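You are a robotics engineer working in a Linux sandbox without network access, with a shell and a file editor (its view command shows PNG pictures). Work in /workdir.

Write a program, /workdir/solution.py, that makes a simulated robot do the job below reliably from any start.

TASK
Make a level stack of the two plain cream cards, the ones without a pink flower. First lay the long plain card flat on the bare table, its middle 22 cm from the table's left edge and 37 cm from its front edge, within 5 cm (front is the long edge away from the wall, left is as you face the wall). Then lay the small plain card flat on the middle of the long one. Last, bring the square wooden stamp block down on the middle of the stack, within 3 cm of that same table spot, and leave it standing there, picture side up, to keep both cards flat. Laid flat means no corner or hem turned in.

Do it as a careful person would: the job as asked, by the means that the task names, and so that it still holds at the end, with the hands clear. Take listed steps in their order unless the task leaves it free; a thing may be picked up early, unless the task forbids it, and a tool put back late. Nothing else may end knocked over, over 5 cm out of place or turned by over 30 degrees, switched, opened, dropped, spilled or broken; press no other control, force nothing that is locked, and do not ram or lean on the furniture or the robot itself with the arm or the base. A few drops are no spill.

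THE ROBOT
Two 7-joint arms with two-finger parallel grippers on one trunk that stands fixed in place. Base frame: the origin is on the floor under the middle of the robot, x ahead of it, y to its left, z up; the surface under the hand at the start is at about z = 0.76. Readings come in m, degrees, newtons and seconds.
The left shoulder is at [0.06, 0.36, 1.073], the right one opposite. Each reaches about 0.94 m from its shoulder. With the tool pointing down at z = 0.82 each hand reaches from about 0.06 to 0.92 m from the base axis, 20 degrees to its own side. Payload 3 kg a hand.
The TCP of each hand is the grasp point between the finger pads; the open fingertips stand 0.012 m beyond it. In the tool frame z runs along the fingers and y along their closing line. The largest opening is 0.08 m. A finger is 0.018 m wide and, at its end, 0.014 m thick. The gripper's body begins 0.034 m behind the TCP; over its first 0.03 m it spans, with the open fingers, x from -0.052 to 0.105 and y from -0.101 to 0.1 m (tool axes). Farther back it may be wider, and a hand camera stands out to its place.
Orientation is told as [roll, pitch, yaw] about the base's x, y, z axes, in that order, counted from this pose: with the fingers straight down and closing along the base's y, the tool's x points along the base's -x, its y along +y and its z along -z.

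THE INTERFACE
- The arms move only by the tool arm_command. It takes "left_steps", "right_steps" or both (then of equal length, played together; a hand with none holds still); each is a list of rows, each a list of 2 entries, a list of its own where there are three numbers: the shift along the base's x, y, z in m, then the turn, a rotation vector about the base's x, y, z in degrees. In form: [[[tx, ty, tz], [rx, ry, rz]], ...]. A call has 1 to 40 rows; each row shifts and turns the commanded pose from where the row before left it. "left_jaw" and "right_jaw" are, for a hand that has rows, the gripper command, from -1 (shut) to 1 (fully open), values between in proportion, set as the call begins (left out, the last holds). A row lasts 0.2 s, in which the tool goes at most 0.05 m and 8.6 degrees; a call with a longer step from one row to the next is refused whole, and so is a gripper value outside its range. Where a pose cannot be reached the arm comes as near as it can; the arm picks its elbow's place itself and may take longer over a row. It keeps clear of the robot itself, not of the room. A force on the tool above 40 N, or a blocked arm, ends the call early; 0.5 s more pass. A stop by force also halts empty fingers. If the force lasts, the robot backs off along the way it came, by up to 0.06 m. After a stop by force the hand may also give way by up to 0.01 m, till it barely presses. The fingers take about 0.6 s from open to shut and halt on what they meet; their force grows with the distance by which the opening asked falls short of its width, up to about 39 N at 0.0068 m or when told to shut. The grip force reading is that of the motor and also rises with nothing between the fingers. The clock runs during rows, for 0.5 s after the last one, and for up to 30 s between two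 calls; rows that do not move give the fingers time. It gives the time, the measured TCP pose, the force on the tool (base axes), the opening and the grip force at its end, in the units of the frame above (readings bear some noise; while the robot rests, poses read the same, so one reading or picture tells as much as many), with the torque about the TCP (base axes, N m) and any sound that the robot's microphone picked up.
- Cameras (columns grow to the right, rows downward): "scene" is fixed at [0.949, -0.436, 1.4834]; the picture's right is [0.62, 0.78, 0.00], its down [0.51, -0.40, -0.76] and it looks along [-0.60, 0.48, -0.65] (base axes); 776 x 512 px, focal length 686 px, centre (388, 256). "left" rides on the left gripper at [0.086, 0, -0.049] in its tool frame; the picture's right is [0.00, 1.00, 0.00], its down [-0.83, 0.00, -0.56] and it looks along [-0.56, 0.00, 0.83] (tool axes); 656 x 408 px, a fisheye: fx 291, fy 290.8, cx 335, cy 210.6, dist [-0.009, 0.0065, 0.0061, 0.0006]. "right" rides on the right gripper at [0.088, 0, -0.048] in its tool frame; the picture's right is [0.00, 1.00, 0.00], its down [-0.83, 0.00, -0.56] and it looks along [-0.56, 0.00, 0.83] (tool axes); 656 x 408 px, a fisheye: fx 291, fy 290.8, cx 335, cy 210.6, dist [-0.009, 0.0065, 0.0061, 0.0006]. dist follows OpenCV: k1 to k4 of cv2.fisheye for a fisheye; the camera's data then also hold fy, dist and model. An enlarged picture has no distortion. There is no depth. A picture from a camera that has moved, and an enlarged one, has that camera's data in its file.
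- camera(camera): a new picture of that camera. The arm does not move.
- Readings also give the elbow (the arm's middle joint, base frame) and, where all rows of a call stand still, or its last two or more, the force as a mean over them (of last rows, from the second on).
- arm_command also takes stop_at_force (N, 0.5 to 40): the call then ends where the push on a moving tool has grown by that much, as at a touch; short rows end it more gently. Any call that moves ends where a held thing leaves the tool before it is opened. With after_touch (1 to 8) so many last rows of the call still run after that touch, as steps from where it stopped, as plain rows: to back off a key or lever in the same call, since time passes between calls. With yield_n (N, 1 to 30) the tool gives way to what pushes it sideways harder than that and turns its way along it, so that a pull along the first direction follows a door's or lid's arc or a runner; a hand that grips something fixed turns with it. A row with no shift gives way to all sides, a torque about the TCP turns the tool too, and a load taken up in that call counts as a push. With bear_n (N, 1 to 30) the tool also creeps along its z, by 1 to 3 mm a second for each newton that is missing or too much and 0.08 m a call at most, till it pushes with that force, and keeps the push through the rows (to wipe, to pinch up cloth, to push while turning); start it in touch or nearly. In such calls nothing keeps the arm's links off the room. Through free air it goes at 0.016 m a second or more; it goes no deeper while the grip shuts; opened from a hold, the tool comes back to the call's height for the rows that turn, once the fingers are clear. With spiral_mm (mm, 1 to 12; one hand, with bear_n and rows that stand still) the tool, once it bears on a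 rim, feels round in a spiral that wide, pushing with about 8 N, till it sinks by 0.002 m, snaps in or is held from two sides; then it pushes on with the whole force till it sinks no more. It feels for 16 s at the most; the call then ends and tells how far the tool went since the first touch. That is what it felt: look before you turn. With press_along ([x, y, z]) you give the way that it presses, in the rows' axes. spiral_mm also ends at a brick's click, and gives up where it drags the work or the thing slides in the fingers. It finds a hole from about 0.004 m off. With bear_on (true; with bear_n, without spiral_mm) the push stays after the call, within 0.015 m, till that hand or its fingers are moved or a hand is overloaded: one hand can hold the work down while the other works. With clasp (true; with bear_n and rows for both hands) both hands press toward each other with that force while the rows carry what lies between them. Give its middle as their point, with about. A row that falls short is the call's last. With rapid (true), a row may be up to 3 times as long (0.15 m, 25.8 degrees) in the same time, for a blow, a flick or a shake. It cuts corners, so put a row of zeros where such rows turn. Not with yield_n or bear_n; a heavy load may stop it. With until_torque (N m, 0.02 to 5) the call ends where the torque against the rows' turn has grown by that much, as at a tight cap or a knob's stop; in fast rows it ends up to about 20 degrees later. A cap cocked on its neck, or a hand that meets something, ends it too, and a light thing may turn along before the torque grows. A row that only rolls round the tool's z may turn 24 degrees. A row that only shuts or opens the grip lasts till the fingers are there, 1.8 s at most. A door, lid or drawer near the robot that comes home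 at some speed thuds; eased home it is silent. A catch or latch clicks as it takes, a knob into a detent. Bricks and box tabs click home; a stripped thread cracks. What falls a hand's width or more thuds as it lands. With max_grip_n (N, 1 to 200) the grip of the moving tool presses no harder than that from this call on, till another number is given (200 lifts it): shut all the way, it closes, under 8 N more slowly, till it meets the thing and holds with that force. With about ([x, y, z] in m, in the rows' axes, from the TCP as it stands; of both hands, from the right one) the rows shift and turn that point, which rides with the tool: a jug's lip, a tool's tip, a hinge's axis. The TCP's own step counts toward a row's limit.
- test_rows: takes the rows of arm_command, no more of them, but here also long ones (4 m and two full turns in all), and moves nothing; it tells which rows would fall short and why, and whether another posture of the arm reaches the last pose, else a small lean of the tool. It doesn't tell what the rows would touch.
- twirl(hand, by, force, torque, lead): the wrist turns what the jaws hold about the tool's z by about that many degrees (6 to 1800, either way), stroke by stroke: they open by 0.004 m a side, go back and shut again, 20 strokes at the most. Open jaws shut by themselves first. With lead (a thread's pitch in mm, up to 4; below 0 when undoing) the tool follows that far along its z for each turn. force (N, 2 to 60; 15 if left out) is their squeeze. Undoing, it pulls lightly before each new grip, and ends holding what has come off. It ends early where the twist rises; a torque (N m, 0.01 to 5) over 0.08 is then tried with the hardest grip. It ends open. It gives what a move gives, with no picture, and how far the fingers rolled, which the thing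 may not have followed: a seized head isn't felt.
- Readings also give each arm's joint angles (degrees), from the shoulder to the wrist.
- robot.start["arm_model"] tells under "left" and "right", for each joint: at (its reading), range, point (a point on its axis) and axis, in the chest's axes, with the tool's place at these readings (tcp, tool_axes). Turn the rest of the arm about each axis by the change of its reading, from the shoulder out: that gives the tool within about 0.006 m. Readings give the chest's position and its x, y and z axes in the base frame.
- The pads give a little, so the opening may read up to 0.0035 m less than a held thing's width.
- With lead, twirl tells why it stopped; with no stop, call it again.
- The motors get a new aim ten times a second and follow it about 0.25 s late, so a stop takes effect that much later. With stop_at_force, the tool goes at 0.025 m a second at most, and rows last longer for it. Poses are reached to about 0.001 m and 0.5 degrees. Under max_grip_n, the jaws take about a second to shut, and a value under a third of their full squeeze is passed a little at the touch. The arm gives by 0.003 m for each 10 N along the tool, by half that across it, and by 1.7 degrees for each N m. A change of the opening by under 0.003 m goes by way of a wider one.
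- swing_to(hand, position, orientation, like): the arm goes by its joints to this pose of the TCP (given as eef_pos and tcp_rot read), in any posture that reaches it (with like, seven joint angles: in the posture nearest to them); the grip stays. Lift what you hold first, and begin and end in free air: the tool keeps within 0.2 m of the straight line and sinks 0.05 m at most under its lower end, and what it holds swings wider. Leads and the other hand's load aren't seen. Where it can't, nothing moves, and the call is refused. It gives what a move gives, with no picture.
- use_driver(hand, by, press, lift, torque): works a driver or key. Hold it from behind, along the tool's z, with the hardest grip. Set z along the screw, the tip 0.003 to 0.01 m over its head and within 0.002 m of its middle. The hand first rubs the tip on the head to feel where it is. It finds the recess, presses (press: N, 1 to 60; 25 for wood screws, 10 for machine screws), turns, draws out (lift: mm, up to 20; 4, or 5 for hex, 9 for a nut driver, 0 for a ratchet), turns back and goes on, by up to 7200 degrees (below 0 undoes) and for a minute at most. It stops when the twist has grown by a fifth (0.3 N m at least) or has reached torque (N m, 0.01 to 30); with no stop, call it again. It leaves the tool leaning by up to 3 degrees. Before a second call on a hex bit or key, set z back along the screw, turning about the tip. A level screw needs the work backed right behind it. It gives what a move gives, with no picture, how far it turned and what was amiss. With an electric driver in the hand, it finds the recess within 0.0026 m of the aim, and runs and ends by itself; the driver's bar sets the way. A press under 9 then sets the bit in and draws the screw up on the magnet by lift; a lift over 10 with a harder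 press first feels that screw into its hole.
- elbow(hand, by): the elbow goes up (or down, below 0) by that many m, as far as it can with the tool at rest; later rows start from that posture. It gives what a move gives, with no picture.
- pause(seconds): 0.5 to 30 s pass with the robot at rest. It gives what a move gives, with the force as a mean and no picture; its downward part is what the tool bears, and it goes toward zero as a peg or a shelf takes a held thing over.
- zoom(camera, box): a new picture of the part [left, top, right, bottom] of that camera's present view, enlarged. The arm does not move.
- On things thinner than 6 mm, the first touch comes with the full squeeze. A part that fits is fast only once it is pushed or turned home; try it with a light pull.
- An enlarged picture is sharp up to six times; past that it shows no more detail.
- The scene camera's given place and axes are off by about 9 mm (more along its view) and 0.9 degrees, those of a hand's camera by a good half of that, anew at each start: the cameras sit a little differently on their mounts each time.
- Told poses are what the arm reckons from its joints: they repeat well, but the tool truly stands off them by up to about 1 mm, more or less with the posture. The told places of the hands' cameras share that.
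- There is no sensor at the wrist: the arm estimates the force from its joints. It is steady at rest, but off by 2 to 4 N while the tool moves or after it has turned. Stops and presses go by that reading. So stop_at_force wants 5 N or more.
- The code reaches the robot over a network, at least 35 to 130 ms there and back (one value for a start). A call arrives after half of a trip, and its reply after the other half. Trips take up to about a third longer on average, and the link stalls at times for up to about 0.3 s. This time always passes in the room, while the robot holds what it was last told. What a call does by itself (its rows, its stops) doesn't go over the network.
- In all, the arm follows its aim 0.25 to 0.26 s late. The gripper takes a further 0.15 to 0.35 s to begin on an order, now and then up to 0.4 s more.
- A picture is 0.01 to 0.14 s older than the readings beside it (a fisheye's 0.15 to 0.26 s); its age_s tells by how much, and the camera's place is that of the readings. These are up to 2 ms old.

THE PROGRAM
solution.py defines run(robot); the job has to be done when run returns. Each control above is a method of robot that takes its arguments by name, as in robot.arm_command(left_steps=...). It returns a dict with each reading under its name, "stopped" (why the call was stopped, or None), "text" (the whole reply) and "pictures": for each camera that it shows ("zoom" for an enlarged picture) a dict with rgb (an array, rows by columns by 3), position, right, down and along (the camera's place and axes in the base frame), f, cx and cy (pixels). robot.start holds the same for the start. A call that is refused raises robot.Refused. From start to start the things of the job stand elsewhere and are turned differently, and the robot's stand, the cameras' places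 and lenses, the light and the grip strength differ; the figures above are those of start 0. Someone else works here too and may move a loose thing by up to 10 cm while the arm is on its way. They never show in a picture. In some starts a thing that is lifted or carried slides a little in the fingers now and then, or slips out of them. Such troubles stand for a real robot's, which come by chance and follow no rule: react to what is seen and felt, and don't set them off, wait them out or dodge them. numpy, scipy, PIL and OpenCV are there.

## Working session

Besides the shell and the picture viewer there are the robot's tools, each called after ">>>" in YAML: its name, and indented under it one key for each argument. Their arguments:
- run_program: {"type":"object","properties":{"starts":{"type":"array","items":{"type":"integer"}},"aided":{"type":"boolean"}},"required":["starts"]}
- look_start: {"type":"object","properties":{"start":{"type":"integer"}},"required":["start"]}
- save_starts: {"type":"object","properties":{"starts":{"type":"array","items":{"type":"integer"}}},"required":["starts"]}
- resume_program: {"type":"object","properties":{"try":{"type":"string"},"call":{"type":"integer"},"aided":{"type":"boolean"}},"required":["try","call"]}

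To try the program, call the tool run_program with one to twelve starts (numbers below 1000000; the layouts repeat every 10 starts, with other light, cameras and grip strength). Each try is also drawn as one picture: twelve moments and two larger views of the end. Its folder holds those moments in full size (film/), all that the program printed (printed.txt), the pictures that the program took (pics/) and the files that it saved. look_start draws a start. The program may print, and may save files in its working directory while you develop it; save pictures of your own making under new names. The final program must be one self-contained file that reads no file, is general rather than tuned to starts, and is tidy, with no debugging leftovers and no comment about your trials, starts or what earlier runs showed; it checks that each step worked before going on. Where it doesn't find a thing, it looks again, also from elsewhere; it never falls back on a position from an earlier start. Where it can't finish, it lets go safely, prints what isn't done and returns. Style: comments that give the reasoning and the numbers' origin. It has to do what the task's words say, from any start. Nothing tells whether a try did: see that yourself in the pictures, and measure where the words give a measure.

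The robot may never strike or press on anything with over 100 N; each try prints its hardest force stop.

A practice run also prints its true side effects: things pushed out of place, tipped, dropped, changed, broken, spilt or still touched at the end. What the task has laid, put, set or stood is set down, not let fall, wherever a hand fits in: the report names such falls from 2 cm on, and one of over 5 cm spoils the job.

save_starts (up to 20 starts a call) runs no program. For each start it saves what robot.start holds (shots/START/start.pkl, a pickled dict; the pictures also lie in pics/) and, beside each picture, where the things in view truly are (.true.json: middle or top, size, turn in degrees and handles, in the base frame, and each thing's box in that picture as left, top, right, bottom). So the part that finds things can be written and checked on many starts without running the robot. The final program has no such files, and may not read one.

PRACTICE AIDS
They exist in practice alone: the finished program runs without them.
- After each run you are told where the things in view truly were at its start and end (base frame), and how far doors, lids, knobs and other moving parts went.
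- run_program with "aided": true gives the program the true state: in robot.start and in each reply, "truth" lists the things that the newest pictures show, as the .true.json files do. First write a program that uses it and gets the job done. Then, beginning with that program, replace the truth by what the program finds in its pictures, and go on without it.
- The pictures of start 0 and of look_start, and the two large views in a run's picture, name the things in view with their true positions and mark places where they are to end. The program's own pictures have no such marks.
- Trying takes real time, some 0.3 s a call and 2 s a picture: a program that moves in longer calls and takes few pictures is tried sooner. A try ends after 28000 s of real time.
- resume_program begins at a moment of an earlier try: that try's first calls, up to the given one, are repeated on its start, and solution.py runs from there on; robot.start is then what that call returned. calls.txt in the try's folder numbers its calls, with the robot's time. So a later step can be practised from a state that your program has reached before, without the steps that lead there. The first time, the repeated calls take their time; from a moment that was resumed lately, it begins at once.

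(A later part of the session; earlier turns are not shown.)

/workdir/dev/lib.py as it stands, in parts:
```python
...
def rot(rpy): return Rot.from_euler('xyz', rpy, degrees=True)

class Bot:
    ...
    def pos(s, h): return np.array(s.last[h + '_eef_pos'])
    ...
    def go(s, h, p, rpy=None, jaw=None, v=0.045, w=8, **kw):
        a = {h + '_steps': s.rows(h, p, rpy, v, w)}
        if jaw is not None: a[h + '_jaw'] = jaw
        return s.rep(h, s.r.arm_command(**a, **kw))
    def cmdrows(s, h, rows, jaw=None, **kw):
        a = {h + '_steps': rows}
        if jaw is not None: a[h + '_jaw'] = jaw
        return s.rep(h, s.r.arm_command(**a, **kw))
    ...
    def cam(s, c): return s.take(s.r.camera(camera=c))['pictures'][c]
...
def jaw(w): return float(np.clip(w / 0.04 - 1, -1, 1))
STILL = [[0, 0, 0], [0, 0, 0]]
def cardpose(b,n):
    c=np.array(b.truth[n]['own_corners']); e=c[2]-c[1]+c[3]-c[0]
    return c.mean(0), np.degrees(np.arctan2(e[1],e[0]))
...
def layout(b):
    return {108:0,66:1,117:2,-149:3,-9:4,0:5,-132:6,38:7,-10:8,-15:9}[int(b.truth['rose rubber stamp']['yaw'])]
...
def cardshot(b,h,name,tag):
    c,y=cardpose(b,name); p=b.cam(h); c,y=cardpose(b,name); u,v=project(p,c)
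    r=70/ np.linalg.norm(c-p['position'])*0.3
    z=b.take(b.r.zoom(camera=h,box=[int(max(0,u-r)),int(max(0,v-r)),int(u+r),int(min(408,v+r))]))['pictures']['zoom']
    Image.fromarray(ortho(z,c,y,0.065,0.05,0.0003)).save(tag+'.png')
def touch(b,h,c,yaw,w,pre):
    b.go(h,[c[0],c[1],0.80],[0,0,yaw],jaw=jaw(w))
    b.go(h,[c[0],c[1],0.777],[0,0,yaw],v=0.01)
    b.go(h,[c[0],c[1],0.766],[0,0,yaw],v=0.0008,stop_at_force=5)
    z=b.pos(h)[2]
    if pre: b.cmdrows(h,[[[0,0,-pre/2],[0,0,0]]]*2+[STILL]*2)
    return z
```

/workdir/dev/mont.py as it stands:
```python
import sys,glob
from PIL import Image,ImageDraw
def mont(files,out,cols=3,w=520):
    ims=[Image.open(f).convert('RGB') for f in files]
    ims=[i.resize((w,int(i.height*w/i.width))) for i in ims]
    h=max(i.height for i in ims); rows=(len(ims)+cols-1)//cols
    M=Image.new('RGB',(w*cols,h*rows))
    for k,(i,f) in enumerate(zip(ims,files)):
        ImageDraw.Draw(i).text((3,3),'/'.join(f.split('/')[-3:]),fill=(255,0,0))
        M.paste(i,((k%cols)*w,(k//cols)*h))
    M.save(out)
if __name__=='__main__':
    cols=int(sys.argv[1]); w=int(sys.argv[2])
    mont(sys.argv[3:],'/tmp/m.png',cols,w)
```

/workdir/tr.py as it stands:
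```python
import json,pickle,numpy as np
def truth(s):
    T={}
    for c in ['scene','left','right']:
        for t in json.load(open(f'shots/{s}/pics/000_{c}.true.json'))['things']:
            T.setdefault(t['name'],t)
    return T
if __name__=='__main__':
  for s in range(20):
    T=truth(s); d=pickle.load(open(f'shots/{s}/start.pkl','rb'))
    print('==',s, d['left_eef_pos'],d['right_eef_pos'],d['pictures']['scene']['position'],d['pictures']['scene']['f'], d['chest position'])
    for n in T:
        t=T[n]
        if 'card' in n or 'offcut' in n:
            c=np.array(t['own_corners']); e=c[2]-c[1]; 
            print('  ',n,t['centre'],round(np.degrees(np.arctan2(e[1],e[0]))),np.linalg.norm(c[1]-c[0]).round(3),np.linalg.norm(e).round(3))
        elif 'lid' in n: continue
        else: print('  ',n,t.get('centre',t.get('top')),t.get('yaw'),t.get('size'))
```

View /tmp/m.png

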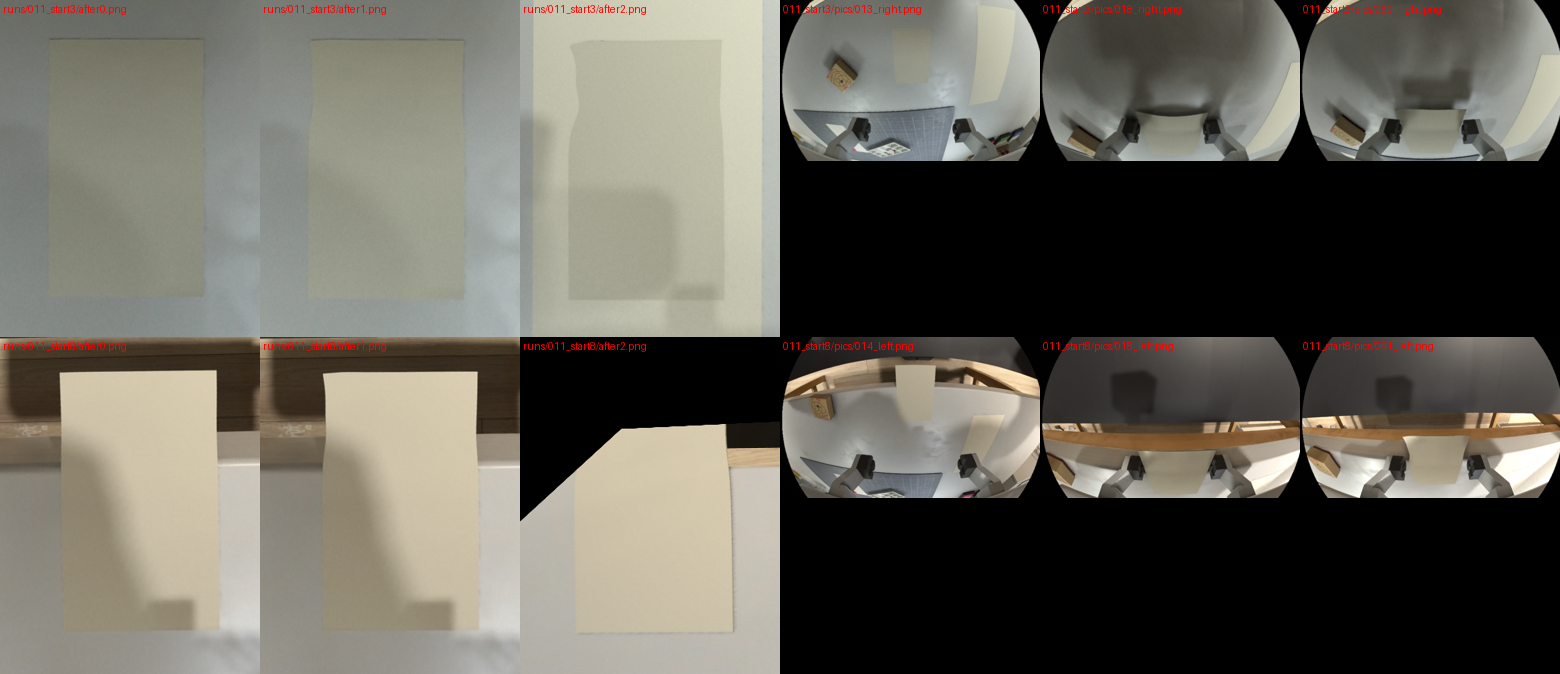

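```bash
cd /workdir
grep '^t=' runs/011_start8/log.txt | sed 's/T=\[[^]]*\]//' | sed -n '10,15p;32,38p' | cut -c1-150; echo; grep '^t=' runs/011_start3/log.txt | sed 's/T=\[[^]]*\]//' | sed -n '3,14p' | cut -c1-170; python3 dev/mont.py 3 520 $(ls runs/011_start8/pics/*left.png | sed -n '4p;14p;15p')
```

```text
t=20.5 left p=[0.1934, -0.0313, 0.7999] r=[0.1, -0.1, -0.5] F=[-1.0, -1.4, 0.5]  w=0.0799 g=0.0 stop=None
t=22.5 left p=[0.195, -0.0317, 0.7663] r=[0.1, -0.1, -0.4] F=[0.0, 0.4, -0.2]  w=0.0799 g=0.0 stop=None
t=24.1 left p=[0.195, -0.0317, 0.7664] r=[0.1, -0.1, -0.4] F=[0.0, 0.8, -0.5]  w=0.0609 g=1.5 stop=None
t=25.6 left p=[0.1955, -0.0323, 0.7818] r=[0.1, -0.1, -0.5] F=[-0.7, 0.8, -0.8]  w=0.0609 g=1.8 stop=None
t=29.2 left p=[0.3756, 0.0424, 0.7817] r=[-0.2, -0.2, 14.2] F=[-0.1, 0.7, -0.4]  w=0.0609 g=1.4 stop=None
t=32.8 left p=[0.1955, -0.0321, 0.7815] r=[-0.1, 0.0, -0.6] F=[-0.6, 1.5, 0.4]  w=0.0609 g=1.7 stop=None
t=61.5 left p=[0.1949, -0.033, 0.7664] r=[-0.3, 0.2, -0.6] F=[-0.1, -0.4, -1.4]  w=0.0564 g=2.3 stop=stopped in row 3 (left hand): the held thing left
t=62.9 left p=[0.1946, -0.0333, 0.7822] r=[-0.3, 0.2, -0.6] F=[0.6, -0.7, -0.3]  w=0.0575 g=0.1 stop=None
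t=66.6 left p=[0.3749, 0.0414, 0.7823] r=[-0.3, 0.3, 14.4] F=[-0.3, 0.8, 0.6]  w=0.0575 g=0.1 stop=None
t=70.1 left p=[0.1947, -0.0331, 0.7826] r=[-0.2, 0.1, -0.7] F=[0.2, 1.2, 0.0]  w=0.0575 g=0.1 stop=None
t=73.8 left p=[0.3385, 0.1289, 0.7822] r=[-0.3, 0.0, 2.1] F=[-0.2, 1.3, 0.8]  w=0.0575 g=0.0 stop=None
t=75.0 left p=[0.339, 0.1288, 0.7755] r=[0.5, 0.0, 2.1] F=[-0.3, -1.2, 1.1]  w=0.0575 g=0.0 stop=None
t=76.5 left p=[0.3392, 0.1289, 0.7755] r=[0.5, 0.1, 2.1] F=[-0.3, -0.6, 0.0]  w=0.0755 g=0.1 stop=None

t=5.8 right p=[0.3652, -0.2317, 0.801] r=[0.0, 0.0, -7.0] F=[-1.3, 1.1, 1.9]  w=0.0202 g=0.0 stop=None
t=7.0 right p=[0.3645, -0.2323, 0.7757] r=[0.0, -0.1, -7.0] F=[0.1, 0.9, 1.4]  w=0.0202 g=0.2 stop=None
t=9.0 right p=[0.3649, -0.2319, 0.7737] r=[0.0, -0.1, -7.0] F=[-0.3, 0.2, -0.9]  w=0.0202 g=0.0 stop=stopped in row 7 (right hand): the force on the tool changed by as mu
t=11.1 right p=[0.3651, -0.2317, 0.7735] r=[0.1, -0.2, -7.0] F=[-5.9, -3.2, 32.0]  w=0.0202 g=0.2 stop=None
t=11.8 right p=[0.365, -0.2317, 0.7737] r=[0.0, -0.1, -7.0] F=[-0.3, 1.1, 0.2]  w=0.0202 g=0.0 stop=stopped in row 1 (right hand): the force on the tool passed its limit 
t=12.9 right p=[0.3648, -0.2315, 0.7884] r=[0.0, -0.1, -7.0] F=[-1.1, 0.4, -2.5]  w=0.0202 g=0.1 stop=None
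t=14.6 right p=[0.365, -0.231, 0.8883] r=[0.0, -0.1, -7.0] F=[-0.8, 0.7, -1.2]  w=0.0801 g=0.1 stop=None
t=15.8 right p=[0.3183, -0.2257, 0.8011] r=[-0.1, -0.2, -7.0] F=[-0.3, 0.3, 0.2]  w=0.0801 g=0.1 stop=None
t=17.8 right p=[0.3183, -0.2276, 0.7723] r=[0.0, 0.0, -7.0] F=[-0.2, -1.6, 3.9]  w=0.0801 g=0.1 stop=stopped in row 7 (right hand): the force on the tool passed its limit
t=19.3 right p=[0.3183, -0.2277, 0.7723] r=[0.0, -0.1, -7.0] F=[0.1, -0.2, 0.1]  w=0.0605 g=1.8 stop=None
t=20.7 right p=[0.3181, -0.2276, 0.7882] r=[0.0, -0.1, -7.0] F=[0.5, 0.1, -1.5]  w=0.0605 g=1.9 stop=None
t=24.3 right p=[0.4975, -0.1525, 0.7884] r=[0.1, 0.3, 8.0] F=[0.0, -0.2, -0.6]  w=0.0605 g=1.1 stop=None
```

View /tmp/m.png

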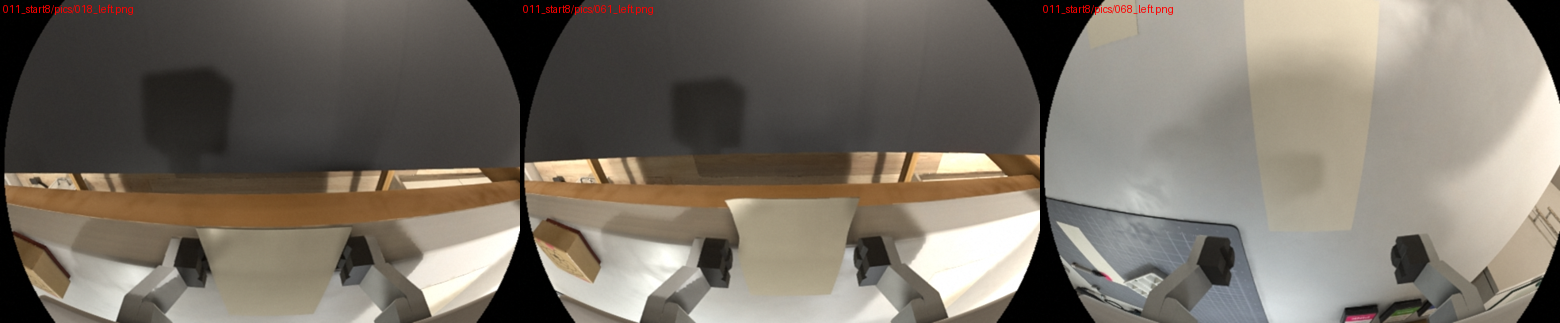

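```bash
cd /workdir
cat > dev/e11.py <<'E'
def press(b,h,c,yaw,w):
    touch(b,h,c,yaw,w,0); b.cmdrows(h,[[[0,0,-0.0003],[0,0,0]]]*7)
def run2(robot):
    b = Bot(robot)
    S,L='paper offcut','blank card'
    PARK={'left':[0.36,0.55,1.0],'right':[0.36,-0.58,1.0]}
    h,o=('left','right')
    b.go(o,PARK[o]); b.cam(h)
    front=b.truth['table left side']['top'][0]-0.37
    c,ys=cardpose(b,S); b.go(h,[c[0],c[1],0.85],[0,0,ys])
    edge=layout(b)==8
    if edge:
        p=c+rot([0,0,ys]).apply([0.015,0,0])
        press(b,h,p,ys,0.02)
        d=np.array([front+0.015+0.015-p[0],0,0]); b.cmdrows(h,[[(d/14).tolist(),[0,0,-ys/14]]]*14)
        b.cmdrows(h,[[[0,0,0.005],[0,0,0]]]*3); b.go(h,b.pos(h)+[0,0,0.1],jaw=1); b.cam(h)
    for k,(F,w) in enumerate([(1,.056),(1,.056),(1.3,.056),(1.3,.056),(1.3,.056),(1.6,.056),(1.6,.056),(1.3,.05),(2,.056)]):
        c,ys=cardpose(b,S); p=c+rot([0,0,ys]).apply([-0.031*edge,0,0])
        b.go(h,[p[0],p[1],0.79],[0,0,ys],jaw=jaw(0.074),max_grip_n=200)
        if edge: b.go(h,[p[0],p[1],0.7724-0.006],[0,0,ys],v=0.005,stop_at_force=6)
        else:
            b.go(h,[p[0],p[1],0.7755],[0,0,ys],v=0.005); b.go(h,[p[0],p[1],0.766],[0,0,ys],v=0.0006,stop_at_force=5)
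        z=b.pos(h)[2]; roll=b.last[h+'_tcp_rot'][0]; st=[]; g=[]; t=b.last['t']
        def note(r): st.append(r['stopped'] and r['stopped'][30:50]); g.append((r[h+'_width'],r[h+'_finger_force']))
        note(b.cmdrows(h,[STILL]*6,jaw=jaw(w),max_grip_n=F)); t=b.last['t']-t
        note(b.cmdrows(h,[[[0,0,0.004],[0,0,0]]]*4))
        note(b.cmdrows(h,[[[0.012,0.005,0],[0,0,1]]]*10+[[[-0.012,-0.005,0],[0,0,-1]]]*10)); b.cam(h)
        print('RES',F,w,z,roll,round(t,1),[s for s in st if s],g,b.truth[S]['top_z'])
        b.go(h,[p[0],p[1],z+0.0015*(not edge)],[0,0,ys],v=0.003)
        b.cmdrows(h,[STILL]*3,jaw=jaw(0.074),max_grip_n=200)
        b.go(h,[p[0],p[1],0.80],None); b.cam(h)
        if k in (4,6,8): b.go(h,[c[0]-0.02,c[1],0.89],None); cardshot(b,h,S,f'after{k}')
E
cat dev/lib.py dev/e11.py > solution.py
```

```text
(no output)
```

>>> run_program:
  starts: [8,4]
  aided: true

```text
start 8: the program ran to its end; ended at 164 s after 110 calls; force stops 0; side effects: none; picture: runs/012_start8/film.png
truly, at the start (base frame, m): blank card middle [0.37, 0.13, 0.76], its own corners [[0.261, 0.17, 0.76], [0.264, 0.082, 0.76], [0.479, 0.09, 0.76], [0.476, 0.178, 0.76]], 100% lying open; table left side top [0.58, 0.28, 0.76], turned -90.0 degrees; paper offcut middle [0.35, -0.03, 0.76], its own corners [[0.304, 0.006, 0.76], [0.297, -0.054, 0.76], [0.396, -0.066, 0.76], [0.403, -0.006, 0.76]], 100% lying open; rose rubber stamp middle [0.232, -0.219, 0.771], turned -10.0 degrees; porcelain palette middle [0.679, -0.165, 0.771], turned -55.0 degrees; cutting mat middle [0.701, -0.25, 0.761], turned -90.0 degrees; white lamp head middle [0.796, 0.134, 1.188], turned to -0.0 degrees (shut 0.0, open 35.0); stamped flower card middle [0.643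, -0.321, 0.763], its own corners [[0.535, -0.278, 0.763], [0.536, -0.367, 0.763], [0.752, -0.365, 0.763], [0.751, -0.276, 0.763]], 100% lying open; pink ink pad lid middle [0.762, 0.245, 0.774], turned -87.0 degrees; pink ink pad middle [0.762, 0.245, 0.767], turned -87.0 degrees; green ink pad lid middle [0.762, 0.34, 0.774], turned -94.0 degrees; blue ink pad lid middle [0.762, 0.435, 0.774], turned -88.0 degrees; green ink pad middle [0.762, 0.34, 0.767], turned -94.0 degrees; blue ink pad middle [0.762, 0.435, 0.767], turned -88.0 degrees; water brush head middle [0.719, -0.371, 0.77], turned -178.0 degrees
truly, at the end (base frame, m): blank card middle [0.37, 0.13, 0.76], its own corners [[0.261, 0.17, 0.76], [0.264, 0.082, 0.76], [0.479, 0.09, 0.76], [0.476, 0.178, 0.76]], 100% lying open; table left side top [0.58, 0.28, 0.76], turned -90.0 degrees; rose rubber stamp middle [0.232, -0.219, 0.771], turned -10.0 degrees
truly, parts that move: white lamp head turns from 0 (shut) to 35 (open) degrees: -0 at the start, -0 to -0 on the way, -0 at the end

start 4: the program ran to its end; ended at 174 s after 111 calls; force stops 0; side effects: none; picture: runs/012_start4/film.png
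truly, at the start (base frame, m): blank card middle [0.37, 0.03, 0.76], its own corners [[0.261, 0.07, 0.76], [0.264, -0.018, 0.76], [0.479, -0.011, 0.76], [0.476, 0.078, 0.76]], 100% lying open; table left side top [0.58, 0.18, 0.76], turned -90.0 degrees; paper offcut middle [0.35, -0.13, 0.76], its own corners [[0.304, -0.094, 0.76], [0.297, -0.154, 0.76], [0.396, -0.166, 0.76], [0.403, -0.106, 0.76]], 100% lying open; rose rubber stamp middle [0.423, -0.442, 0.771], turned -9.0 degrees; porcelain palette middle [0.679, -0.266, 0.771], turned -55.0 degrees; cutting mat middle [0.701, -0.35, 0.761], turned -90.0 degrees; stamped flower card middle [0.643, -0.422, 0.763], its own corners [[0.535, -0.378, 0.763], [0.536, -0.467, 0.763], [0.752, -0.465, 0.763], [0.751, -0.377, 0.763]], 100% lying open; pink ink pad lid middle [0.762, 0.145, 0.774], turned -87.0 degrees; green ink pad lid middle [0.762, 0.24, 0.774], turned -94.0 degrees; pink ink pad middle [0.762, 0.145, 0.767], turned -87.0 degrees; green ink pad middle [0.762, 0.24, 0.767], turned -94.0 degrees; water brush head middle [0.718, -0.471, 0.77], turned -178.0 degrees; blue ink pad lid middle [0.762, 0.335, 0.774], turned -88.0 degrees; blue ink pad middle [0.762, 0.335, 0.767], turned -88.0 degrees; water brush middle [0.721, -0.541, 0.77], turned -178.0 degrees
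truly, at the end (base frame, m): blank card middle [0.37, 0.03, 0.76], its own corners [[0.261, 0.07, 0.76], [0.264, -0.018, 0.76], [0.479, -0.011, 0.76], [0.476, 0.078, 0.76]], 100% lying open; table left side top [0.58, 0.18, 0.76], turned -90.0 degrees; paper offcut middle [0.35, -0.131, 0.76], its own corners [[0.305, -0.094, 0.76], [0.297, -0.154, 0.76], [0.395, -0.168, 0.76], [0.403, -0.108, 0.76]], 100% lying open; rose rubber stamp middle [0.423, -0.442, 0.771], turned -9.0 degrees; porcelain palette middle [0.679, -0.266, 0.771], turned -55.0 degrees; stamped flower card middle [0.643, -0.422, 0.763], its own corners [[0.535, -0.378, 0.763], [0.536, -0.467, 0.763], [0.752, -0.465, 0.763], [0.751, -0.377, 0.763]], 100% lying open; water brush middle [0.721, -0.541, 0.77], turned -178.0 degrees; water brush head middle [0.718, -0.471, 0.77], turned -178.0 degrees; cutting mat middle [0.701, -0.35, 0.761], turned -90.0 degrees
```

```bash
cd /workdir; ds=$(ls -d runs/* | tail -2); for d in $ds; do grep -v '^t=' $d/log.txt | cut -c1-240; done;  python3 dev/mont.py 6 200 $(for d in $ds; do ls $d/after*.png; done)
```

```text
RES 1 0.056 0.7727 -0.4 3.2 [] [(0.0596, 1.6), (0.0596, 1.5), (0.0596, 0.9)] 0.776
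RES 1 0.056 0.7726 0.0 2.8 [] [(0.0596, 0.7), (0.0596, 1.3), (0.0596, 0.5)] 0.776
RES 1.3 0.056 0.7726 0.1 3.4 [] [(0.0577, 2.1), (0.0577, 2.2), (0.0577, 1.8)] 0.776
RES 1.3 0.056 0.7725 -0.2 4.2 [] [(0.0559, 1.3), (0.0559, 1.7), (0.0555, 1.7)] 0.777
RES 1.3 0.056 0.7726 0.0 3.0 [] [(0.0559, 0.6), (0.0559, 0.7), (0.0559, 1.0)] 0.777
RES 1.6 0.056 0.7724 0.0 3.2 [] [(0.0559, 0.3), (0.0559, 0.2), (0.0559, 0.8)] 0.791
RES 1.6 0.056 0.7727 -0.1 3.5 [] [(0.0562, 0.6), (0.0562, 0.9), (0.0562, 0.6)] 0.787
RES 1.3 0.05 0.7725 0.2 3.6 [] [(0.0533, 1.2), (0.0533, 1.5), (0.0533, 1.6)] 0.776
RES 2 0.056 0.7726 0.0 3.2 [] [(0.0555, 0.0), (0.0555, 0.1), (0.0555, 0.0)] 0.76
RES 1 0.056 0.766 0.2 3.5 [] [(0.0595, 2.2), (0.0595, 1.8), (0.0595, 2.0)] 0.777
RES 1 0.056 0.7664 0.1 3.1 [] [(0.0588, 1.5), (0.0588, 1.9), (0.0588, 1.1)] 0.776
RES 1.3 0.056 0.7664 0.2 4.0 ['the held thing left '] [(0.0547, 1.7), (0.0558, 0.1), (0.0558, 0.1)] 0.76
RES 1.3 0.056 0.7665 -0.2 4.6 [] [(0.0558, 0.0), (0.0558, 0.0), (0.0558, 0.1)] 0.76
RES 1.3 0.056 0.7665 -0.1 2.8 [] [(0.0568, 0.1), (0.0568, 0.1), (0.0568, 0.0)] 0.76
RES 1.6 0.056 0.7978 0.0 4.4 [] [(0.0554, 0.1), (0.0564, 0.1), (0.0564, 0.0)] 0.046
RES 1.6 0.056 0.7986 0.1 3.6 [] [(0.0554, 0.0), (0.0554, 0.0), (0.0554, 0.1)] 0.046
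RES 1.3 0.05 0.7986 0.2 4.3 [] [(0.05, 0.1), (0.05, 0.0), (0.05, 0.1)] 0.046
RES 2 0.056 0.7996 0.0 3.3 [] [(0.0558, 0.0), (0.0558, 0.0), (0.0558, 0.1)] 0.046
```

View /tmp/m.png

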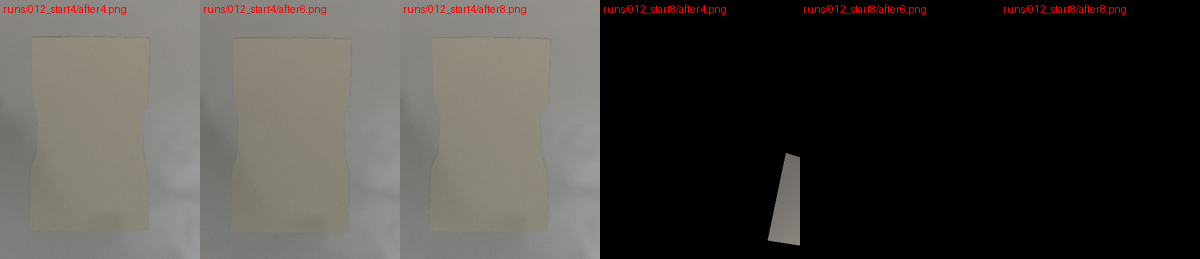

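```bash
cd /workdir && ls && cat dev/lib.py && cat dev/e4.py && cat tr.py
```

```text
dev
pics
runs
shots
solution.py
start0
tr.py
import numpy as np, cv2
from scipy.spatial.transform import Rotation as Rot
from PIL import Image

def rot(rpy): return Rot.from_euler('xyz', rpy, degrees=True)

class Bot:
    def __init__(s, robot):
        s.r = robot; s.last = robot.start; s.truth = {}
        s.cmd = {}
        s.take(robot.start)
    def take(s, rep):
        for t in rep.get('truth', []) or []:
            s.truth[t['name']] = t
        s.last = {**s.last, **rep}
        return rep
    def pos(s, h): return np.array(s.last[h + '_eef_pos'])
    def ori(s, h): return rot(s.last[h + '_tcp_rot'])
    def rows(s, h, p, rpy, v=0.045, w=8):
        d = np.array(p) - s.pos(h)
        rv = (rot(rpy) * s.ori(h).inv()).as_rotvec(degrees=True) if rpy is not None else np.zeros(3)
        n = int(max(1, np.ceil(np.linalg.norm(d) / v), np.ceil(np.linalg.norm(rv) / w)))
        return [[(d / n).tolist(), (rv / n).tolist()]] * n
    def go(s, h, p, rpy=None, jaw=None, v=0.045, w=8, **kw):
        a = {h + '_steps': s.rows(h, p, rpy, v, w)}
        if jaw is not None: a[h + '_jaw'] = jaw
        return s.rep(h, s.r.arm_command(**a, **kw))
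    def cmdrows(s, h, rows, jaw=None, **kw):
        a = {h + '_steps': rows}
        if jaw is not None: a[h + '_jaw'] = jaw
        return s.rep(h, s.r.arm_command(**a, **kw))
    def rep(s, h, r):
        s.take(r)
        print(f"""t={r['t']:.1f} {h} p={r[h+'_eef_pos']} r={r[h+'_tcp_rot']} F={r[h+'_contact_force']} T={r[h+'_torque']} w={r[h+'_width']} g={r[h+'_finger_force']} stop={str(r["stopped"])[:75]}""")
        return r
    def cam(s, c): return s.take(s.r.camera(camera=c))['pictures'][c]
    def zoomat(s, p, half=60, c='scene'):
        k = s.r.start['pictures']['scene'] if 'scene' in s.r.start.get('pictures',{}) else s.scene
        d = np.array(p) - k['position']
        u = k['cx'] + k['f'] * d @ k['right'] / (d @ k['along']); v = k['cy'] + k['f'] * d @ k['down'] / (d @ k['along'])
        return s.take(s.r.zoom(camera=c, box=[int(max(0,u - half * 1.5)), int(max(0,v - half)), int(min(776,u + half * 1.5)), int(min(512,v + half))]))
    def show(s, *names):
        for n in names:
            t = s.truth.get(n); print('   TRUE', {k: v for k, v in t.items() if k not in ('box', 'corners')})
def jaw(w): return float(np.clip(w / 0.04 - 1, -1, 1))
STILL = [[0, 0, 0], [0, 0, 0]]
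def cardpose(b,n):
    c=np.array(b.truth[n]['own_corners']); e=c[2]-c[1]+c[3]-c[0]
    return c.mean(0), np.degrees(np.arctan2(e[1],e[0]))
def pc(b,n):
    c,y=cardpose(b,n); t=b.truth[n]; print('   TRUE',n,c.round(4),round(y,1),t['top_z'],t['lies_open'])
def mean(b,h):
    r=b.take(b.r.pause(seconds=0.6)); print('   pause',r[h+'_eef_pos'],r[h+'_contact_force'],r.get(h+'_mean force'),r['stopped']); return r
import json, io, contextlib
def wrap(a,p=180): return (a+p/2)%p-p/2
def run(robot):
    buf=io.StringIO()
    with contextlib.redirect_stdout(buf):
        try: run2(robot)
        except Exception as e:
            import traceback; print(traceback.format_exc())
    open('log.txt','w').write(buf.getvalue())
def layout(b):
    return {108:0,66:1,117:2,-149:3,-9:4,0:5,-132:6,38:7,-10:8,-15:9}[int(b.truth['rose rubber stamp']['yaw'])]
def project(p,P):
    d=np.asarray(P)-np.array(p['position']); x=d@np.array(p['right']); y=d@np.array(p['down']); z=d@np.array(p['along'])
    if p.get('model')=='fisheye':
        r=np.hypot(x,y)+1e-12; t=np.arctan2(r,z); k=p['dist']; s=t*(1+k[0]*t**2+k[1]*t**4+k[2]*t**6+k[3]*t**8)/r
    else: s=1/z
    return p['cx']+p['f']*x*s, p['cy']+p.get('fy',p['f'])*y*s
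def ortho(p,c,yaw,hx,hy,res,z=0.76):
    a,bb=np.meshgrid(np.arange(-hx,hx,res),np.arange(-hy,hy,res),indexing='ij')
    t=np.radians(yaw); P=np.stack([c[0]+a*np.cos(t)-bb*np.sin(t),c[1]+a*np.sin(t)+bb*np.cos(t),a*0+z],-1)
    u,v=project(p,P); return cv2.remap(p['rgb'],u.astype('f4'),v.astype('f4'),cv2.INTER_LINEAR)
def cardshot(b,h,name,tag):
    c,y=cardpose(b,name); p=b.cam(h); c,y=cardpose(b,name); u,v=project(p,c)
    r=70/ np.linalg.norm(c-p['position'])*0.3
    z=b.take(b.r.zoom(camera=h,box=[int(max(0,u-r)),int(max(0,v-r)),int(u+r),int(min(408,v+r))]))['pictures']['zoom']
    Image.fromarray(ortho(z,c,y,0.065,0.05,0.0003)).save(tag+'.png')
def touch(b,h,c,yaw,w,pre):
    b.go(h,[c[0],c[1],0.80],[0,0,yaw],jaw=jaw(w))
    b.go(h,[c[0],c[1],0.777],[0,0,yaw],v=0.01)
    b.go(h,[c[0],c[1],0.766],[0,0,yaw],v=0.0008,stop_at_force=5)
    z=b.pos(h)[2]
    if pre: b.cmdrows(h,[[[0,0,-pre/2],[0,0,0]]]*2+[STILL]*2)
    return z
import json, io, contextlib
def wrap(a,p=180): return (a+p/2)%p-p/2
def run(robot):
    buf=io.StringIO()
    with contextlib.redirect_stdout(buf):
        try: run2(robot)
        except Exception as e:
            import traceback; print(traceback.format_exc())
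    open('log.txt','w').write(buf.getvalue())
def run2(robot):
    b = Bot(robot)
    L,S,K='blank card','paper offcut','rose rubber stamp'
    g=np.array(b.truth['table left side']['top'])
    SH={'left':np.array([.06,.36]),'right':np.array([.06,-.36])}
    PARK={'left':[0.36,0.55,1.0],'right':[0.36,-0.55,1.0]}
    meta=[]
    def shot(h,tag):
        p=b.cam(h); meta.append(dict(tag=tag,hand=h,truth=json.loads(json.dumps(b.truth)),pos=b.pos(h).tolist(),rpy=b.last[h+'_tcp_rot']))
        json.dump(meta,open('meta.json','w'))
    def close(h,c,yaw,tag,H=0.17):
        d=rot([0,0,yaw]).apply([-0.03,0,0])
        b.go(h,[c[0]+d[0],c[1]+d[1],0.76+H],[0,0,yaw],jaw=1); shot(h,tag)
    def touch(h,c,yaw,w,pre):
        b.go(h,[c[0],c[1],0.80],[0,0,yaw],jaw=jaw(w))
        b.go(h,[c[0],c[1],0.778],[0,0,yaw],v=0.01)
        b.go(h,[c[0],c[1],0.766],None,v=0.001,stop_at_force=5)
        z=b.pos(h)[2]
        b.cmdrows(h,[[[0,0,-pre/2],[0,0,0]]]*2+[STILL]*2)
        return z
    b.go('left',[0.36,0.25,1.0],[0,20,0]); b.go('right',[0.36,-0.25,1.0],[0,20,0])
    shot('left','survey'); shot('right','survey'); shot('scene' and 'left','survey2') if False else None
    b.go('right',PARK['right'],[0,0,0])
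    h='left'; c,yaw=cardpose(b,L)
    for dy in (50,-50,0): close(h,c,yaw+dy,'long')
    touch(h,c,yaw,0.05,0.0015)
    d=g-c; d[2]=0
    b.cmdrows(h,[[(d/26).tolist(),[0,0,0]]]*26)
    b.go(h,b.pos(h)+[0,0,0.03],v=0.01); close(h,g,yaw,'long_done'); pc(b,L)
    def pick_hand(c):
        return min(SH,key=lambda k:max(np.linalg.norm(c[:2]-SH[k]),np.linalg.norm(g[:2]-SH[k])))
    def use(new):
        nonlocal h
        if new!=h: b.go(h,PARK[h],[0,0,0])
        h=new
    c,ys=cardpose(b,S); use(pick_hand(c))
    for dy in (50,-50,0): close(h,c,ys+dy,'small')
    z=touch(h,c,ys,0.08,0.0015)
    b.cmdrows(h,[STILL]*6,jaw=jaw(0.054)); shot(h,'small_held'); pc(b,S)
    b.cmdrows(h,[[[0,0,0.004],[0,0,0]]]*4); shot(h,'small_lift'); pc(b,S)
    b.go(h,[g[0],g[1],z+0.015],[0,0,yaw],v=0.02); shot(h,'small_over'); pc(b,S)
    b.go(h,[g[0],g[1],z+0.002],[0,0,yaw],v=0.003)
    b.cmdrows(h,[STILL]*5,jaw=jaw(0.075)); shot(h,'small_rel'); pc(b,S)
    b.go(h,b.pos(h)+[0,0,0.03],v=0.01); close(h,g,yaw,'stack',0.08); close(h,g,yaw,'stack'); pc(b,S); pc(b,L)
    b.take(robot.zoom(camera=h,box=[235,90,435,260]))
    c=np.array(b.truth[K]['centre']); yk=wrap(b.truth[K]['yaw'],90); use(pick_hand(c))
    close(h,c,0,'stamp'); close(h,c,yk,'stamp',0.10)
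    b.go(h,[c[0],c[1],0.82],[0,0,yk]); b.go(h,[c[0],c[1],z+0.004],[0,0,yk],v=0.01)
    b.cmdrows(h,[STILL]*6,jaw=-1); shot(h,'stamp_held')
    b.cmdrows(h,[[[0,0,0.004],[0,0,0]]]*4)
    b.go(h,[g[0],g[1],z+0.019],[0,0,yaw],v=0.02); shot(h,'stamp_over')
    b.go(h,[g[0],g[1],z+0.009],None,v=0.004)
    b.go(h,[g[0],g[1],z],None,v=0.001,stop_at_force=5)
    b.cmdrows(h,[STILL]*5,jaw=1)
    b.go(h,b.pos(h)+[0,0,0.04],v=0.01); close(h,g,yaw,'end'); pc(b,S); pc(b,L); b.show(K)
    b.take(robot.zoom(camera=h,box=[235,90,435,260]))
import json,pickle,numpy as np
def truth(s):
    T={}
    for c in ['scene','left','right']:
        for t in json.load(open(f'shots/{s}/pics/000_{c}.true.json'))['things']:
            T.setdefault(t['name'],t)
    return T
if __name__=='__main__':
  for s in range(20):
    T=truth(s); d=pickle.load(open(f'shots/{s}/start.pkl','rb'))
    print('==',s, d['left_eef_pos'],d['right_eef_pos'],d['pictures']['scene']['position'],d['pictures']['scene']['f'], d['chest position'])
    for n in T:
        t=T[n]
        if 'card' in n or 'offcut' in n:
            c=np.array(t['own_corners']); e=c[2]-c[1]; 
            print('  ',n,t['centre'],round(np.degrees(np.arctan2(e[1],e[0]))),np.linalg.norm(c[1]-c[0]).round(3),np.linalg.norm(e).round(3))
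        elif 'lid' in n: continue
        else: print('  ',n,t.get('centre',t.get('top')),t.get('yaw'),t.get('size'))
```

```bash
cd /workdir && cat dev/e11.py && ls runs && ls runs/005_start8 runs/005_start8/pics | head -80 && cat dev/mont.py && nproc
```

```text
def press(b,h,c,yaw,w):
    touch(b,h,c,yaw,w,0); b.cmdrows(h,[[[0,0,-0.0003],[0,0,0]]]*7)
def run2(robot):
    b = Bot(robot)
    S,L='paper offcut','blank card'
    PARK={'left':[0.36,0.55,1.0],'right':[0.36,-0.58,1.0]}
    h,o=('left','right')
    b.go(o,PARK[o]); b.cam(h)
    front=b.truth['table left side']['top'][0]-0.37
    c,ys=cardpose(b,S); b.go(h,[c[0],c[1],0.85],[0,0,ys])
    edge=layout(b)==8
    if edge:
        p=c+rot([0,0,ys]).apply([0.015,0,0])
        press(b,h,p,ys,0.02)
        d=np.array([front+0.015+0.015-p[0],0,0]); b.cmdrows(h,[[(d/14).tolist(),[0,0,-ys/14]]]*14)
        b.cmdrows(h,[[[0,0,0.005],[0,0,0]]]*3); b.go(h,b.pos(h)+[0,0,0.1],jaw=1); b.cam(h)
    for k,(F,w) in enumerate([(1,.056),(1,.056),(1.3,.056),(1.3,.056),(1.3,.056),(1.6,.056),(1.6,.056),(1.3,.05),(2,.056)]):
        c,ys=cardpose(b,S); p=c+rot([0,0,ys]).apply([-0.031*edge,0,0])
        b.go(h,[p[0],p[1],0.79],[0,0,ys],jaw=jaw(0.074),max_grip_n=200)
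        if edge: b.go(h,[p[0],p[1],0.7724-0.006],[0,0,ys],v=0.005,stop_at_force=6)
        else:
            b.go(h,[p[0],p[1],0.7755],[0,0,ys],v=0.005); b.go(h,[p[0],p[1],0.766],[0,0,ys],v=0.0006,stop_at_force=5)
        z=b.pos(h)[2]; roll=b.last[h+'_tcp_rot'][0]; st=[]; g=[]; t=b.last['t']
        def note(r): st.append(r['stopped'] and r['stopped'][30:50]); g.append((r[h+'_width'],r[h+'_finger_force']))
        note(b.cmdrows(h,[STILL]*6,jaw=jaw(w),max_grip_n=F)); t=b.last['t']-t
        note(b.cmdrows(h,[[[0,0,0.004],[0,0,0]]]*4))
        note(b.cmdrows(h,[[[0.012,0.005,0],[0,0,1]]]*10+[[[-0.012,-0.005,0],[0,0,-1]]]*10)); b.cam(h)
        print('RES',F,w,z,roll,round(t,1),[s for s in st if s],g,b.truth[S]['top_z'])
        b.go(h,[p[0],p[1],z+0.0015*(not edge)],[0,0,ys],v=0.003)
        b.cmdrows(h,[STILL]*3,jaw=jaw(0.074),max_grip_n=200)
        b.go(h,[p[0],p[1],0.80],None); b.cam(h)
        if k in (4,6,8): b.go(h,[c[0]-0.02,c[1],0.89],None); cardshot(b,h,S,f'after{k}')
002_start9
003_start3
004_start3
005_start8
006_start3
007_start0
007_start1
007_start2
007_start3
007_start4
007_start5
007_start6
007_start7
007_start8
007_start9
008_start3
009_start3
010_start4
010_start8
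011_start3
011_start8
012_start4
012_start8
runs/005_start8:
calls.txt
film
film.png
log.txt
meta.json
pics
printed.txt
solution.py

runs/005_start8/pics:
000_left.json
000_left.png
000_right.json
000_right.png
000_scene.json
000_scene.png
003_left.json
003_left.png
004_right.json
004_right.png
008_left.json
008_left.png
011_left.json
011_left.png
013_left.json
013_left.png
023_left.json
023_left.png
026_left.json
026_left.png
028_left.json
028_left.png
031_left.json
031_left.png
038_left.json
038_left.png
040_left.json
040_left.png
043_left.json
043_left.png
046_left.json
046_left.png
050_left.json
050_left.png
052_left.json
052_left.png
053_zoom.json
053_zoom.png
055_left.json
055_left.png
058_left.json
058_left.png
062_left.json
062_left.png
067_left.json
067_left.png
074_left.json
074_left.png
075_zoom.json
075_zoom.png
import sys,glob
from PIL import Image,ImageDraw
def mont(files,out,cols=3,w=520):
    ims=[Image.open(f).convert('RGB') for f in files]
    ims=[i.resize((w,int(i.height*w/i.width))) for i in ims]
    h=max(i.height for i in ims); rows=(len(ims)+cols-1)//cols
    M=Image.new('RGB',(w*cols,h*rows))
    for k,(i,f) in enumerate(zip(ims,files)):
        ImageDraw.Draw(i).text((3,3),'/'.join(f.split('/')[-3:]),fill=(255,0,0))
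        M.paste(i,((k%cols)*w,(k//cols)*h))
    M.save(out)
if __name__=='__main__':
    cols=int(sys.argv[1]); w=int(sys.argv[2])
    mont(sys.argv[3:],'/tmp/m.png',cols,w)
2
```

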